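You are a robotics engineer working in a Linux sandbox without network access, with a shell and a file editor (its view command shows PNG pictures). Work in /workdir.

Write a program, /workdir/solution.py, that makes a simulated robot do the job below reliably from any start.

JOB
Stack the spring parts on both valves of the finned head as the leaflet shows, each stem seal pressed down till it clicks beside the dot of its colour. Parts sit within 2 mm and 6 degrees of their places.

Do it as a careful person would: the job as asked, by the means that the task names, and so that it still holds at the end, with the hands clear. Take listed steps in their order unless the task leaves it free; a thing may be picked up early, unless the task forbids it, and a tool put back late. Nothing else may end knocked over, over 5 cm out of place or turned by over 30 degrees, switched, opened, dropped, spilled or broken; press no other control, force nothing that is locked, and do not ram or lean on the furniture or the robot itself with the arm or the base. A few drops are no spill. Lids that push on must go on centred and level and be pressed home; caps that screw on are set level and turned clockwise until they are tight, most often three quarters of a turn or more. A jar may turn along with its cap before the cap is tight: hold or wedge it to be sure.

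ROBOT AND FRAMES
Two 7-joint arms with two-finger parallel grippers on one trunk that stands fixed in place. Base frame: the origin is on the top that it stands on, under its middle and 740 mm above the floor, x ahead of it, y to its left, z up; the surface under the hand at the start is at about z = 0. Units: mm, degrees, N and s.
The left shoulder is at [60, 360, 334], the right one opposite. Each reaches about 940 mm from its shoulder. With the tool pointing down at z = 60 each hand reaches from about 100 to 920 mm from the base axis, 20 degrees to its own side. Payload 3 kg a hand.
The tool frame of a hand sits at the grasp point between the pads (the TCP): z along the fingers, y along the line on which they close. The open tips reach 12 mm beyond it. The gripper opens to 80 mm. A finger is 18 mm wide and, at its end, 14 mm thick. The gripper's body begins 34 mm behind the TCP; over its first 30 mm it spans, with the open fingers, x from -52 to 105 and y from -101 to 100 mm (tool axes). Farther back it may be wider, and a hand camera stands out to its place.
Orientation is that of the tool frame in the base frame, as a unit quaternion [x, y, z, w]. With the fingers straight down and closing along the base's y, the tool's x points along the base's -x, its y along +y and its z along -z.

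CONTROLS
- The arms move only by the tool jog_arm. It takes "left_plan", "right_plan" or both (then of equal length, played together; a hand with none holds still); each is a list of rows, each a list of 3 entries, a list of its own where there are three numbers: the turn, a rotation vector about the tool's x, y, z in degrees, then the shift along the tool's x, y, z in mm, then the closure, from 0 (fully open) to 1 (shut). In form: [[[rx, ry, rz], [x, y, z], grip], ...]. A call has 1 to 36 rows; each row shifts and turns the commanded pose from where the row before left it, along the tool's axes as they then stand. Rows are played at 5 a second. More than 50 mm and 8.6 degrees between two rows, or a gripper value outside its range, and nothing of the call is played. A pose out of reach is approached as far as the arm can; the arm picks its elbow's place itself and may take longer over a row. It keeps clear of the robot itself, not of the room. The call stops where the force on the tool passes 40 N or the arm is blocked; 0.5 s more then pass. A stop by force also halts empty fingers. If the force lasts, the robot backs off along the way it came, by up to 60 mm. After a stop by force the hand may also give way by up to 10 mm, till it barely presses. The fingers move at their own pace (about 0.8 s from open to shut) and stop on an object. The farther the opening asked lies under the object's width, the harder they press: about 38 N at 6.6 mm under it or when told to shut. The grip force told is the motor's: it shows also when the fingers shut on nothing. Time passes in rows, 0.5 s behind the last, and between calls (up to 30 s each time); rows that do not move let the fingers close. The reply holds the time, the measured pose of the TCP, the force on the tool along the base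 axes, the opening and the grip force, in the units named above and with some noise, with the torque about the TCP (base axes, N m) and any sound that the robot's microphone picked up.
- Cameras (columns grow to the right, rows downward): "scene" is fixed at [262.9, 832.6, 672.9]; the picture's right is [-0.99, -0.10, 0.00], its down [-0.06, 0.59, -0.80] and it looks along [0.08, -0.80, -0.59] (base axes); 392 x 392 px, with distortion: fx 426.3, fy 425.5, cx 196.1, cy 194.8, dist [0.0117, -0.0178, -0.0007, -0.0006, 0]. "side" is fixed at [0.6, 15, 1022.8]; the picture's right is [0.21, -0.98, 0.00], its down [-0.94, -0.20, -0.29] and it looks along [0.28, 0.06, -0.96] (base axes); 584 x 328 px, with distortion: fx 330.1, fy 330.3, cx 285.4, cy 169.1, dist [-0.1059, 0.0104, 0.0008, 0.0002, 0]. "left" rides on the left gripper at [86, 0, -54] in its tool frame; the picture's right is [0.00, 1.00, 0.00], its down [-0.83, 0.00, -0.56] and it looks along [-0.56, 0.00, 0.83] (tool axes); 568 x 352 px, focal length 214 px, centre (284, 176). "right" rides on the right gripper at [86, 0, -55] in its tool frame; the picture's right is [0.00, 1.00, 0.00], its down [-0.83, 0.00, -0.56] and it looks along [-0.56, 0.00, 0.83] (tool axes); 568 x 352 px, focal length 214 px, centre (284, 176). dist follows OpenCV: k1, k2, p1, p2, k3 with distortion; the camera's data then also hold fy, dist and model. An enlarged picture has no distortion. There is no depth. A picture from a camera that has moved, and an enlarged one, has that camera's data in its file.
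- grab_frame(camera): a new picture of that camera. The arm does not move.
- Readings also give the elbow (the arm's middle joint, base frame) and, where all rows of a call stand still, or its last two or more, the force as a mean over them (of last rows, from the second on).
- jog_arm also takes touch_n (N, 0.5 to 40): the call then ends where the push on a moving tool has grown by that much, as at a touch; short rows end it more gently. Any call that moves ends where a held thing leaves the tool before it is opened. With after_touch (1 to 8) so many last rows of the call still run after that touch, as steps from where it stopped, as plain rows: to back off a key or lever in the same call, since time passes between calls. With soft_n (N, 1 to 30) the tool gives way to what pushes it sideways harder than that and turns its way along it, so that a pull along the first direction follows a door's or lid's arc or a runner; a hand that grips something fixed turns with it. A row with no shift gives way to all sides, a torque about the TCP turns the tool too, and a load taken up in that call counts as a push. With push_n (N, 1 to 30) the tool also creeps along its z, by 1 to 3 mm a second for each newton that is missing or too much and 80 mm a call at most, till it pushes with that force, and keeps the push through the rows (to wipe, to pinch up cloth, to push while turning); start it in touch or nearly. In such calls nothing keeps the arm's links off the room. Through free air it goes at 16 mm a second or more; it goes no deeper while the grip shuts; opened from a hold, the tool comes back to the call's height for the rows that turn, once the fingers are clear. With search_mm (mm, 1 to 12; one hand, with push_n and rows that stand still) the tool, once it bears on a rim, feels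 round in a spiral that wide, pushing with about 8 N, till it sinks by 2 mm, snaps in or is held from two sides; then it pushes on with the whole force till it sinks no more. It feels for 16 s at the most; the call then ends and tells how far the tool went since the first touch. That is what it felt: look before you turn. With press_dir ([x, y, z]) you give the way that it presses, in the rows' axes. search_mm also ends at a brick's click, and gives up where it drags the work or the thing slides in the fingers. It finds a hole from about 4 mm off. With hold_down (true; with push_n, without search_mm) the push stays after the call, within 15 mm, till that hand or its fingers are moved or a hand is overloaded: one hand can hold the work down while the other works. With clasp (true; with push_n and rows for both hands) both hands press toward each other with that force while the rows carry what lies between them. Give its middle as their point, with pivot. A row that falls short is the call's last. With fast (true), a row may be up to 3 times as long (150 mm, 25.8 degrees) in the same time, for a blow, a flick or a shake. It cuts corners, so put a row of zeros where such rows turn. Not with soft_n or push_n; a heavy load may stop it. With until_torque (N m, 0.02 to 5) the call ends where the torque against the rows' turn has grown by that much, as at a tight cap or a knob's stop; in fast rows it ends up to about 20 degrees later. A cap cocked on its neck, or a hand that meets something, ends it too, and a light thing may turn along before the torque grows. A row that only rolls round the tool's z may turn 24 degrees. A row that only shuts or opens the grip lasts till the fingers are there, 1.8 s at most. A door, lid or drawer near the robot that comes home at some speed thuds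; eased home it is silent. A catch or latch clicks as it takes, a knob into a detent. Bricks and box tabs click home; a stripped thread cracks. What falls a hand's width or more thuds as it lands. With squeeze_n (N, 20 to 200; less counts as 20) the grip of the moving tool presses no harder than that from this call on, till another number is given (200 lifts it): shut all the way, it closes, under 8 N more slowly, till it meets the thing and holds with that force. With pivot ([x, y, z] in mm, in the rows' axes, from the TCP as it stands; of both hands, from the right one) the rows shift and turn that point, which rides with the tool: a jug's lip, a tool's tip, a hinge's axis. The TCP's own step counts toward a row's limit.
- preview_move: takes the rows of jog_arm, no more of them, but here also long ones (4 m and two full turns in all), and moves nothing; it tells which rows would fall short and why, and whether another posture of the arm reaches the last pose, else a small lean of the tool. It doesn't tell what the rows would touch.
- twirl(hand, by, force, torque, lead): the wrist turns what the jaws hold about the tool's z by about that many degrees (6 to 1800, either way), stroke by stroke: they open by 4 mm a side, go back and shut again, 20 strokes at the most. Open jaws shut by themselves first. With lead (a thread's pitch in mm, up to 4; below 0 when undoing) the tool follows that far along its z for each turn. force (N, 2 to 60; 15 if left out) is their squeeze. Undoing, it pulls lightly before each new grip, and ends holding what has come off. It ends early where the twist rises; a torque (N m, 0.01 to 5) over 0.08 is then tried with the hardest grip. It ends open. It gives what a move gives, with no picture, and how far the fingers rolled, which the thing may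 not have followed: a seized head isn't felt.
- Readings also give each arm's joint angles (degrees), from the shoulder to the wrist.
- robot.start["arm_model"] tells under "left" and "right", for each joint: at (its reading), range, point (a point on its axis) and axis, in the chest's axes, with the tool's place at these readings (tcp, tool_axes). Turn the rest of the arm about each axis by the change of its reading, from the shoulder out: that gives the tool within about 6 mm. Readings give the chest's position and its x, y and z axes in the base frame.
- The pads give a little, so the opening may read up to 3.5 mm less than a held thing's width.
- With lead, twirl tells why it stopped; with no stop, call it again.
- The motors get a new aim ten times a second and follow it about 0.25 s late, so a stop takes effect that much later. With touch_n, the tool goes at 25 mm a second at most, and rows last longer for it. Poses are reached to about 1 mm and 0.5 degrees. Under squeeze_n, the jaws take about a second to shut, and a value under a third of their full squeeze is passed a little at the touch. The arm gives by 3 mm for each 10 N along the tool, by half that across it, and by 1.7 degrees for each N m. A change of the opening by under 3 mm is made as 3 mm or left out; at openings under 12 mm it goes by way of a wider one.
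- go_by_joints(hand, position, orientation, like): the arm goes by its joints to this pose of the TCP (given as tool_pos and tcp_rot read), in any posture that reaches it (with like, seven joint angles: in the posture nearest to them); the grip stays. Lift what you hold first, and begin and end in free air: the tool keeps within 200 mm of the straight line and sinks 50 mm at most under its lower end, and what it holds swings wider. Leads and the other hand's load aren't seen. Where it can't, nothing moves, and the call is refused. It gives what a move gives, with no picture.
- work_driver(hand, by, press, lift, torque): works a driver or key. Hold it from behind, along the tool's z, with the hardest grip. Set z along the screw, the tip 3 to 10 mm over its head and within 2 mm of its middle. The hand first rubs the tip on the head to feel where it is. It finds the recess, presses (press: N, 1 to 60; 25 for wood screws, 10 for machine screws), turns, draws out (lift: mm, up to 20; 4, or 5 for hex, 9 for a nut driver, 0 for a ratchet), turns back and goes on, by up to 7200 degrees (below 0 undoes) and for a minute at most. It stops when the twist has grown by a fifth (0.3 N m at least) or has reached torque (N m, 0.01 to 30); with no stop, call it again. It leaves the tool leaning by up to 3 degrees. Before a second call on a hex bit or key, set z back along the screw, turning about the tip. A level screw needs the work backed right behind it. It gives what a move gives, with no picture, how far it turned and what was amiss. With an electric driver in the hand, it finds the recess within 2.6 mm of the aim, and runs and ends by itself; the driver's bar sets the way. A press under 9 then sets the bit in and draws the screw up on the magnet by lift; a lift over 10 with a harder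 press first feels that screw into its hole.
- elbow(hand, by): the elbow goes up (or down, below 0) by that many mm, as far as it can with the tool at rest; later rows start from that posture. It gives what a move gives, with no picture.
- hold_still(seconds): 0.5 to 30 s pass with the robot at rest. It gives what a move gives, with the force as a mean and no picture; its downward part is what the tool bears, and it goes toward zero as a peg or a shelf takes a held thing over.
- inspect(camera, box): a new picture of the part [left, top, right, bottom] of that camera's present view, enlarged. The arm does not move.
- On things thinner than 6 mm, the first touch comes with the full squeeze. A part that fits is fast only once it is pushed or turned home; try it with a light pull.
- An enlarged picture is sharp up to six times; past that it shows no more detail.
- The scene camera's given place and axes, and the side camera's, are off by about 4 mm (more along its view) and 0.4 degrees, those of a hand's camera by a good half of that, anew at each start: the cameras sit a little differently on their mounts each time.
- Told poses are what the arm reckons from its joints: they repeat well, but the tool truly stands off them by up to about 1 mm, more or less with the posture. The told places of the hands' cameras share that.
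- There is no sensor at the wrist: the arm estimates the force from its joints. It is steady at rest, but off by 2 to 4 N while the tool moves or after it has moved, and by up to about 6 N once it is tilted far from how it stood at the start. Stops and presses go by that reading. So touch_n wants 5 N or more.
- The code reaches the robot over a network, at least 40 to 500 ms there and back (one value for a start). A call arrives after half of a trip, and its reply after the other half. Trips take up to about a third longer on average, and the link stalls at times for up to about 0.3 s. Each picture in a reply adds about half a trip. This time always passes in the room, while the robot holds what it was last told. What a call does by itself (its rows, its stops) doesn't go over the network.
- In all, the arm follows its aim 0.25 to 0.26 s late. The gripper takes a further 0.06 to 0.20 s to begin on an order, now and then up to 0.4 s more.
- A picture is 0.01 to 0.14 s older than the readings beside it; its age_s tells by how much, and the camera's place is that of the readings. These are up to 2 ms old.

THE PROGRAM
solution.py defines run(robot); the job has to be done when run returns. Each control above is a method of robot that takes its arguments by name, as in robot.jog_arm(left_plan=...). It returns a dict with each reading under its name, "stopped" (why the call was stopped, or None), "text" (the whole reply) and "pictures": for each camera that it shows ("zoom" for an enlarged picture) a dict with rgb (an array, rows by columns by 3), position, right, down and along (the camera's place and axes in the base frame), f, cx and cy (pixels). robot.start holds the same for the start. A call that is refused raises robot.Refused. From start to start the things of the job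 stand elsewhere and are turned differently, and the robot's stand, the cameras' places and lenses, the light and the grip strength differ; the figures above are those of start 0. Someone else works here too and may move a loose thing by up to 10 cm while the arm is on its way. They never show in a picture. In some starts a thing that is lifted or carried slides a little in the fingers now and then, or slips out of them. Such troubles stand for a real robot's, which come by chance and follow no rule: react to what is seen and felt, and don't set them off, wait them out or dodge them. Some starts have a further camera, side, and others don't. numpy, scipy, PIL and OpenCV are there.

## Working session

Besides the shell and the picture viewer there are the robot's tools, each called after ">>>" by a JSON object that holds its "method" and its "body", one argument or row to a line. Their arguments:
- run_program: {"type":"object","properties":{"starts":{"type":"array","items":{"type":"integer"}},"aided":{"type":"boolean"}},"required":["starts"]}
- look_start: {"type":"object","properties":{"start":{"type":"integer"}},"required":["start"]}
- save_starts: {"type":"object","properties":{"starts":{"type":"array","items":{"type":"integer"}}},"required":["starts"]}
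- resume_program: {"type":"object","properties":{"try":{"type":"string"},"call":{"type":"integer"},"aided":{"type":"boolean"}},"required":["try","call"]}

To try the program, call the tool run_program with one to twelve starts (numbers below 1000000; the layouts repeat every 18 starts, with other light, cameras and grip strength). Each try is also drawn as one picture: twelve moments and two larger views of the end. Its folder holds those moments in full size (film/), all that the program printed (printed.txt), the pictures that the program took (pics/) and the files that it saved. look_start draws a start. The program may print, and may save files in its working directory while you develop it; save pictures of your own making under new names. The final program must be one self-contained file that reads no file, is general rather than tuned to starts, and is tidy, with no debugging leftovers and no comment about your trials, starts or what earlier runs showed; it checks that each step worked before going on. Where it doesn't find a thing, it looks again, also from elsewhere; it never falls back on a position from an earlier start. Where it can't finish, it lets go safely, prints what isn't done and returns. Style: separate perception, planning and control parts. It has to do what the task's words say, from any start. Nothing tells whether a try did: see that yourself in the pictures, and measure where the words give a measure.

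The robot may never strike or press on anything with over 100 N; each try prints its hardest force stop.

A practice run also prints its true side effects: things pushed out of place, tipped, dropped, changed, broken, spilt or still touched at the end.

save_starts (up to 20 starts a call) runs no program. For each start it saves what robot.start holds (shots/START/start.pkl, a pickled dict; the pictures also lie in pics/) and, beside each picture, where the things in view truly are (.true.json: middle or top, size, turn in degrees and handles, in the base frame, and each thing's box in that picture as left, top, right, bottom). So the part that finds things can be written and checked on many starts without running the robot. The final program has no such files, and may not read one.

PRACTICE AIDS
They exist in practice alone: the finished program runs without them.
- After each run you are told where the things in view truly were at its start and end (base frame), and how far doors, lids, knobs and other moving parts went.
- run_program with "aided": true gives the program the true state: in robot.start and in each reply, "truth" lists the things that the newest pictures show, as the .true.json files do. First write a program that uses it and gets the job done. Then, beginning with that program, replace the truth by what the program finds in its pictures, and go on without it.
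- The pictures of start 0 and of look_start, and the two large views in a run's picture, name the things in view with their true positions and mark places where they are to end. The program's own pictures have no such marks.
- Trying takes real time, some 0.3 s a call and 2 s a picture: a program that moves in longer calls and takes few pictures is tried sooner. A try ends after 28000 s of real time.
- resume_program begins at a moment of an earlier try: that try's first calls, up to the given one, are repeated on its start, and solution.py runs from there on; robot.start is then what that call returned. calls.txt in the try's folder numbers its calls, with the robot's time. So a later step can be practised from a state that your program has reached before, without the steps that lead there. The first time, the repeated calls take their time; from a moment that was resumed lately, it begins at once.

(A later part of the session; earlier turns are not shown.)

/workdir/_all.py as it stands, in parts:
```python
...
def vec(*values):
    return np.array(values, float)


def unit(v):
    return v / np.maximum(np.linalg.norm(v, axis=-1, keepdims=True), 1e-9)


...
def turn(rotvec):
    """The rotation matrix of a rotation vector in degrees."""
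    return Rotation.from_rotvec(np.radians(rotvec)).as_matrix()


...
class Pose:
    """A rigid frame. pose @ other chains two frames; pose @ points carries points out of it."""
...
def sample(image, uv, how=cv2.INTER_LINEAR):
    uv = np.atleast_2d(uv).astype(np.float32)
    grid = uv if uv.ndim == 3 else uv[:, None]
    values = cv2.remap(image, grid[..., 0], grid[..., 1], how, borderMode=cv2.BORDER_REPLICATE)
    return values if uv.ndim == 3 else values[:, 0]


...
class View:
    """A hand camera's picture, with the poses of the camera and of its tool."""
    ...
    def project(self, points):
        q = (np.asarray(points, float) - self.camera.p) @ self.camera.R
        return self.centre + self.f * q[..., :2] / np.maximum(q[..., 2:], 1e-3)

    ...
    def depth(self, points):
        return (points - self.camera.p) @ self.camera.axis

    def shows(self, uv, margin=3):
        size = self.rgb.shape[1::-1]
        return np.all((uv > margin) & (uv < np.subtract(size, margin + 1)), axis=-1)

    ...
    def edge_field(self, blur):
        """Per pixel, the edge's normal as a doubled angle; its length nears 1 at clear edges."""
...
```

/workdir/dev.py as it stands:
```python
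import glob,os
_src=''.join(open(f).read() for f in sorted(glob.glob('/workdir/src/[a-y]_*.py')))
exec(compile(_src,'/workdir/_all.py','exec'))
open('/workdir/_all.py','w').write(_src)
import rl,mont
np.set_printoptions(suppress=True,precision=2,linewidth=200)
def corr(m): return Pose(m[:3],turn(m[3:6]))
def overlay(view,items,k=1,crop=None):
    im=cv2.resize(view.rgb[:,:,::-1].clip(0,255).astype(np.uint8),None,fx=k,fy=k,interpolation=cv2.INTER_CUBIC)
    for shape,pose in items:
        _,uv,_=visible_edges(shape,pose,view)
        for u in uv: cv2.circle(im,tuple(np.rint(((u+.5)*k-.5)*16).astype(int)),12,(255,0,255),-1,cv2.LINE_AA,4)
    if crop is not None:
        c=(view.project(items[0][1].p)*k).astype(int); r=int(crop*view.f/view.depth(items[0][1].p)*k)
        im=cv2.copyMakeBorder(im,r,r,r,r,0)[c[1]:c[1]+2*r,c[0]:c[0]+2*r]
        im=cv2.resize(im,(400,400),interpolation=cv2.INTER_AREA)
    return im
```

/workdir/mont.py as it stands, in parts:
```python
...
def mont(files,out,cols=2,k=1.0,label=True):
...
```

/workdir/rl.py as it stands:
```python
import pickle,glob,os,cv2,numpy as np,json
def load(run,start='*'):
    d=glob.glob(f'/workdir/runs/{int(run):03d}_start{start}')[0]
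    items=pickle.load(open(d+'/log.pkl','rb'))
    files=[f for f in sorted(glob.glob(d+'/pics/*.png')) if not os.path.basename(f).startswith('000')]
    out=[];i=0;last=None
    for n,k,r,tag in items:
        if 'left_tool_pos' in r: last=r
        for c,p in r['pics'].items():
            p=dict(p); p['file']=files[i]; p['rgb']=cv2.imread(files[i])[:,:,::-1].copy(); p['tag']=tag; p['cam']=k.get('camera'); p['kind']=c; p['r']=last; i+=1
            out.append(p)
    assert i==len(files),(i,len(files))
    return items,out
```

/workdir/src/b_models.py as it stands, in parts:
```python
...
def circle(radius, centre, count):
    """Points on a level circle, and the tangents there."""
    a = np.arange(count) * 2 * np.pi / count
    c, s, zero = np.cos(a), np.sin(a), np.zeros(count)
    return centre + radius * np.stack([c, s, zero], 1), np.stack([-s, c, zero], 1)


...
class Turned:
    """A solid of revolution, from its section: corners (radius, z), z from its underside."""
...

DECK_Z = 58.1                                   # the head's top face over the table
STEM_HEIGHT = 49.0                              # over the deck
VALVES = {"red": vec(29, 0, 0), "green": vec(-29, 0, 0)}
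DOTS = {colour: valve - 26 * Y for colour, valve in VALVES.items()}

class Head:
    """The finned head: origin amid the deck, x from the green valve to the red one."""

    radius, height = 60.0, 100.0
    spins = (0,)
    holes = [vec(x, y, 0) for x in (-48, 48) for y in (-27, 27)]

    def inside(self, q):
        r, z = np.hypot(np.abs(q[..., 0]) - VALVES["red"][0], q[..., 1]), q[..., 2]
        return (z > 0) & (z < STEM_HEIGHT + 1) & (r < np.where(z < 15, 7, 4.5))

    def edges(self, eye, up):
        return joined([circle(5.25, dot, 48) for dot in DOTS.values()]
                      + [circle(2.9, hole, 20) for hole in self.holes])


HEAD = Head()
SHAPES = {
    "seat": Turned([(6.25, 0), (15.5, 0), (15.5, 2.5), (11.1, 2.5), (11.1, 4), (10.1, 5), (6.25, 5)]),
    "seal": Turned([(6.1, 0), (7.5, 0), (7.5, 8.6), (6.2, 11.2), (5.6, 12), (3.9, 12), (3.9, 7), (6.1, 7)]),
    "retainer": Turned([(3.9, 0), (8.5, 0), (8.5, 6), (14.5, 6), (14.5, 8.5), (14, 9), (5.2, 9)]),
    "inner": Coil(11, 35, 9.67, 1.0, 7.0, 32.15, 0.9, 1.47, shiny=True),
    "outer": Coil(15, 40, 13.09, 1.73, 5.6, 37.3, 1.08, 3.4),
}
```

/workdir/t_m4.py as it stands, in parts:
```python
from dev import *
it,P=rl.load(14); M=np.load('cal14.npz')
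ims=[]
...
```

View /workdir/v/a.png

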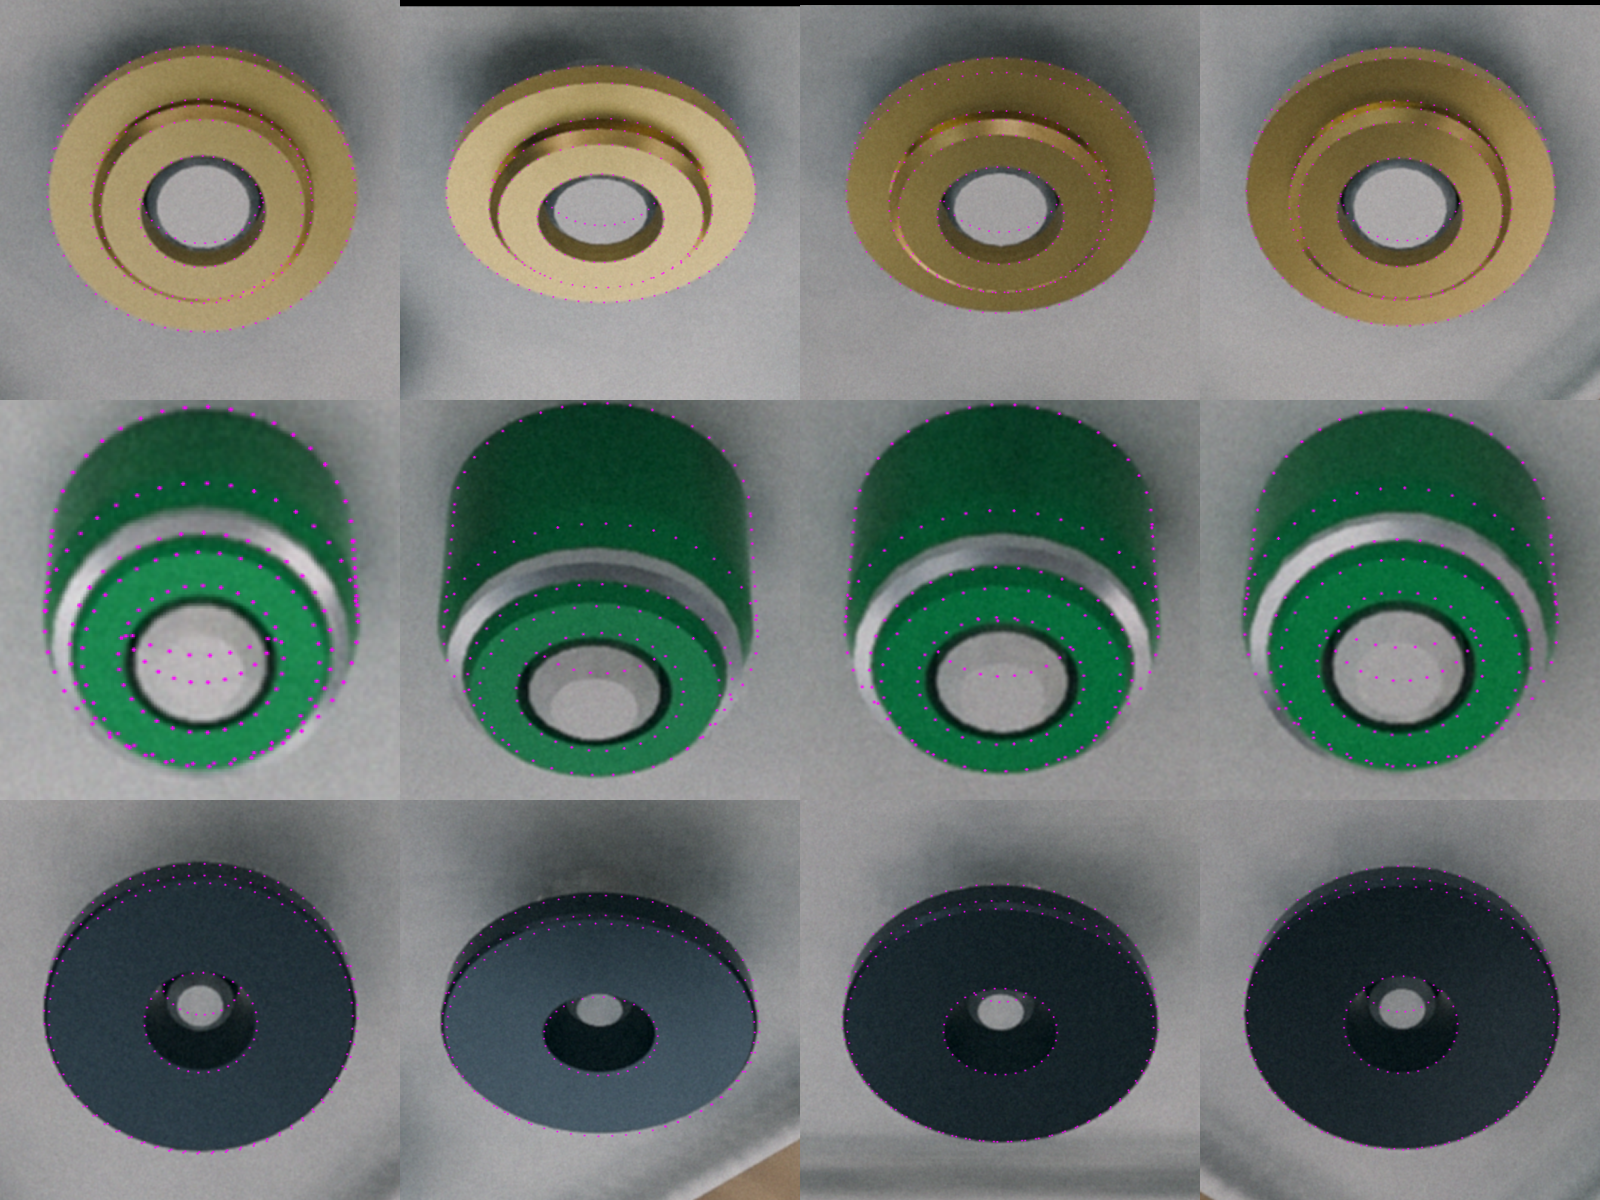

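```bash
cd /workdir; python3 - <<'E'
s=open('src/b_models.py').read()
a=s.index('SHAPES = {'); b=s.index('    "inner"')
s=s[:a]+'''SHAPES = {
    "seat": Turned([(6.2, 0), (15.45, 0), (15.45, 2.5), (11.08, 2.5), (11.08, 4), (10.08, 5), (6.2, 5)]),
    "seal": Turned([(6.1, 0), (7.47, 0), (7.47, 8.5), (7.0, 9.9), (6.2, 11.2), (5.75, 12), (3.55, 12),
                    (3.55, 7), (6.1, 7)]),
    "retainer": Turned([(3.9, 0), (8.5, 0), (8.5, 6), (14.43, 6), (14.43, 8.5), (14.05, 9), (5.13, 9)]),
'''+s[b:]
s=s.replace("DECK_Z = 58.1 ","DECK_Z = 58.0 ").replace("valve - 26 * Y for","valve + (0, -26, 0.15) for").replace("holes = [vec(x, y, 0)","holes = [vec(x, y, -0.35)").replace("circle(5.25, dot","circle(5.3, dot").replace("circle(2.9, hole","circle(2.97, hole")
open('src/b_models.py','w').write(s)
E
cat > t_m5.py <<'E'
from dev import *
from scipy.ndimage import maximum_filter
it,P=rl.load(14); M=np.load('cal14.npz')
for h,c in (('right',Pose([300.8,210.05,0],turn([0,0,-90]))),('left',Pose([304,-266.3,0],turn([0,0,-80.3])))):
    V=[View(p,corr(M[h])) for p in P if p['cam']==h and p['tag']!='head']
    E=[v.edge_field(.5) for v in V]
    ds=np.arange(-8,3,.2); zs=np.arange(22,-2,-.2); S=np.zeros((len(zs),len(ds)))
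    for i,z in enumerate(zs):
      for j,d in enumerate(ds):
        t=np.linspace(-1,1,30); pts=[];tan=[]
        for sg in (-1,1):
            pts+=[np.stack([t*75,0*t+sg*(65+d),0*t+z],1),np.stack([0*t+sg*(90+d),t*50,0*t+z],1)]; tan+=[np.tile(X,(30,1)),np.tile(Y,(30,1))]
        W=c@np.concatenate(pts); T=np.concatenate(tan)@c.R.T; tot=0;n0=0
        for v,e in zip(V,E):
            uv=v.project(W); k=v.shows(uv)
            if not k.any(): continue
            n=unit(v.project(W+.1*T)-uv)[k,::-1]*(1,-1); f=sample(e,uv[k]); tot+=np.sum(f[:,0]*(n[:,0]**2-n[:,1]**2)+f[:,1]*2*n[:,0]*n[:,1]); n0+=k.sum()
        S[i,j]=tot/n0
    pk=np.argwhere((S==maximum_filter(S,7))&(S>.1))
    for i,j in sorted(pk,key=lambda k:-S[k[0],k[1]])[:5]: print(h,'   d %.1f z %.1f s %.2f'%(ds[j],zs[i],S[i,j]))
ims=[]
for s in (3,6,9,13,15):
    it,P=rl.load(9,s)
    ims+=[p['file'] for p in P if p['tag'].endswith('survey') and p['kind']!='zoom']
print(len(ims))
mont.mont(ims,'v/a.png',3,1)
E
time python3 t_m5.py
```

```text
right    d 0.0 z 10.2 s 0.78
right    d -2.6 z 10.2 s 0.61
right    d -2.2 z 13.4 s 0.52
right    d -3.2 z 12.8 s 0.50
right    d -5.6 z 15.2 s 0.41
left    d 0.0 z 10.6 s 0.64
left    d -2.6 z 10.8 s 0.61
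left    d 0.0 z 7.8 s 0.58
left    d -2.6 z 13.0 s 0.56
left    d -6.0 z 16.0 s 0.41
10
real	0m14.004s
user	0m13.970s
sys	0m0.164s
```

View /workdir/v/a.png

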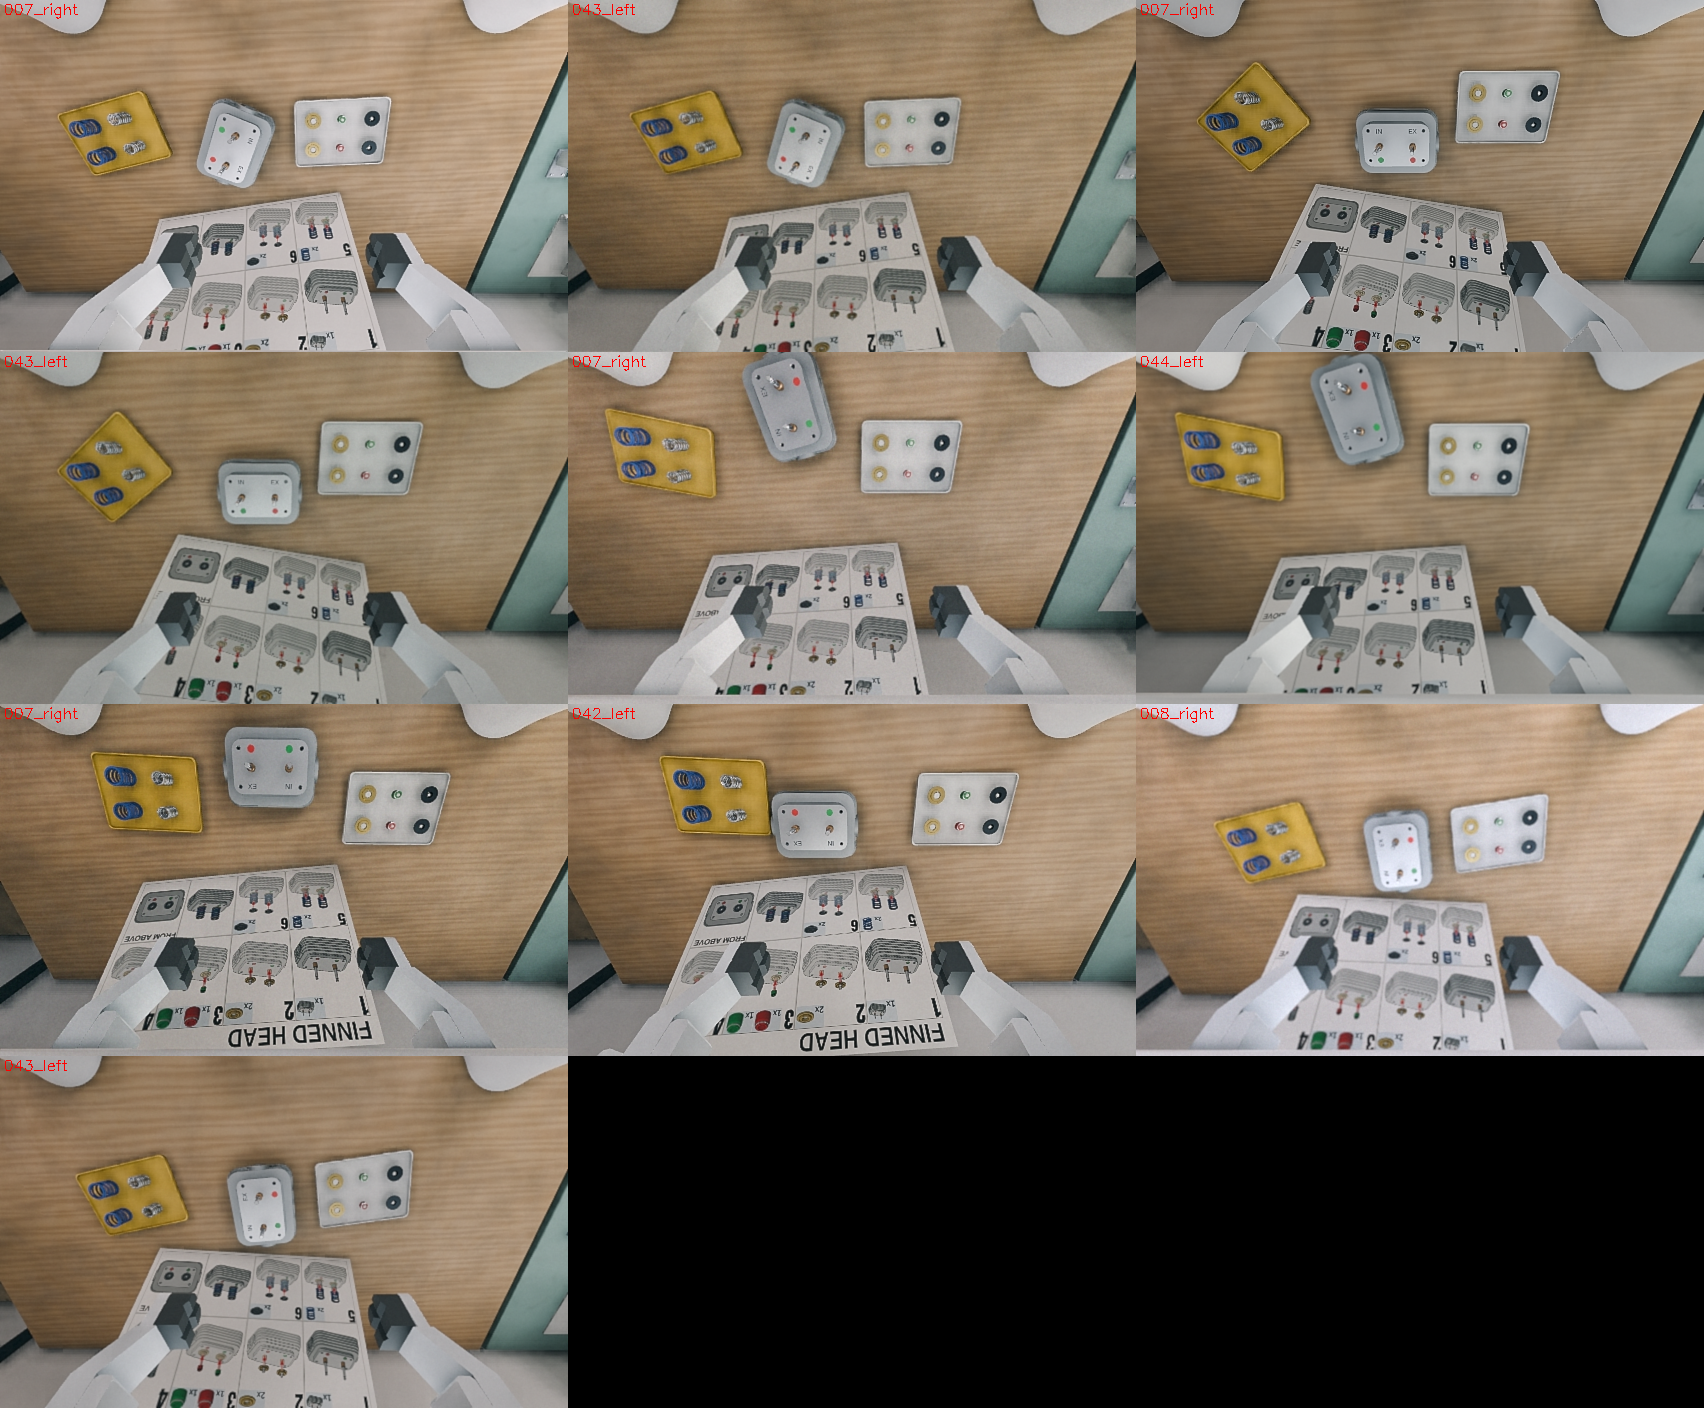

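```bash
cd /workdir; cat >> dev.py <<'E'
import json
def layout(s):
    th={}
    for f in glob.glob(f'/workdir/shots/{s%18}/pics/*.true.json'):
        for t in json.load(open(f))['things']: th[(t['name'],tuple(t['centre']))]=t
    return list(th.values())
E
cat > t_c.py <<'E'
from dev import *
import collections
D=collections.defaultdict(list)
def feat(rgb):
    l=np.log(rgb+12); return np.dstack([l[...,0]-l[...,1],l[...,1]-l[...,2],l[...,1]-np.median(l[...,1])])
for s in (3,6,9,13,15):
    it,P=rl.load(9,s)
    for p in P:
        if not p['tag'].endswith('survey') or p['kind']=='zoom': continue
        v=View(p,Pose()); F=feat(v.rgb)
        for t in layout(s):
            n=t['name']
            if n in('finned head','spring leaflet'): continue
            uv=v.project(t['centre']); r=min(t['size'][0],31)*.42*v.f/v.depth(np.array(t['centre']))
            yy,xx=np.mgrid[:352,:568]; m=np.hypot(xx-uv[0],yy-uv[1])<r+.5
            D[n].append(np.r_[np.median(F[m],0),F[m].mean(0)])
        D['table'].append(np.r_[np.median(F[40:90,150:200].reshape(-1,3),0),0,0,0])
for n,a in D.items():
    a=np.array(a); print('%-16s'%n,'med',np.median(a,0),'min',a.min(0),'max',a.max(0))
E
python3 t_c.py
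```

```text
spring seat      med [0.09 0.29 0.12 0.08 0.26 0.13] min [0.05 0.14 0.02 0.05 0.12 0.05] max [0.11 0.35 0.26 0.1  0.32 0.25]
inner spring     med [ 0.01  0.02 -0.09  0.02  0.05 -0.11] min [-0.02 -0.02 -0.25 -0.02  0.01 -0.22] max [0.03 0.05 0.02 0.03 0.09 0.03]
outer spring     med [-0.2  -0.32 -0.57 -0.2  -0.26 -0.56] min [-0.33 -0.39 -0.66 -0.32 -0.33 -0.67] max [-0.07 -0.17 -0.34 -0.09 -0.09 -0.37]
spring retainer  med [-0.2  -0.08 -0.78 -0.17 -0.07 -0.67] min [-0.24 -0.12 -0.95 -0.21 -0.11 -0.86] max [-0.15 -0.03 -0.56 -0.13 -0.03 -0.42]
green stem seal  med [-0.13  0.11  0.16 -0.13  0.11  0.14] min [-0.17  0.08  0.03 -0.17  0.08  0.03] max [-0.08  0.14  0.22 -0.1   0.13  0.21]
red stem seal    med [ 0.18  0.    0.    0.17 -0.    0.  ] min [ 0.14 -0.01 -0.08  0.14 -0.01 -0.11] max [0.24 0.02 0.09 0.26 0.02 0.08]
spring tray      med [0.2  0.81 0.02 0.2  0.8  0.02] min [ 0.19  0.64 -0.01  0.18  0.63 -0.  ] max [0.21 0.94 0.14 0.21 0.94 0.14]
seal tray        med [0.01 0.   0.33 0.01 0.   0.32] min [-0.02 -0.04  0.27 -0.01 -0.04  0.26] max [0.02 0.02 0.35 0.01 0.02 0.35]
table            med [ 0.17  0.25 -0.05  0.    0.    0.  ] min [ 0.15  0.18 -0.11  0.    0.    0.  ] max [ 0.22  0.87 -0.01  0.    0.    0.  ]
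```

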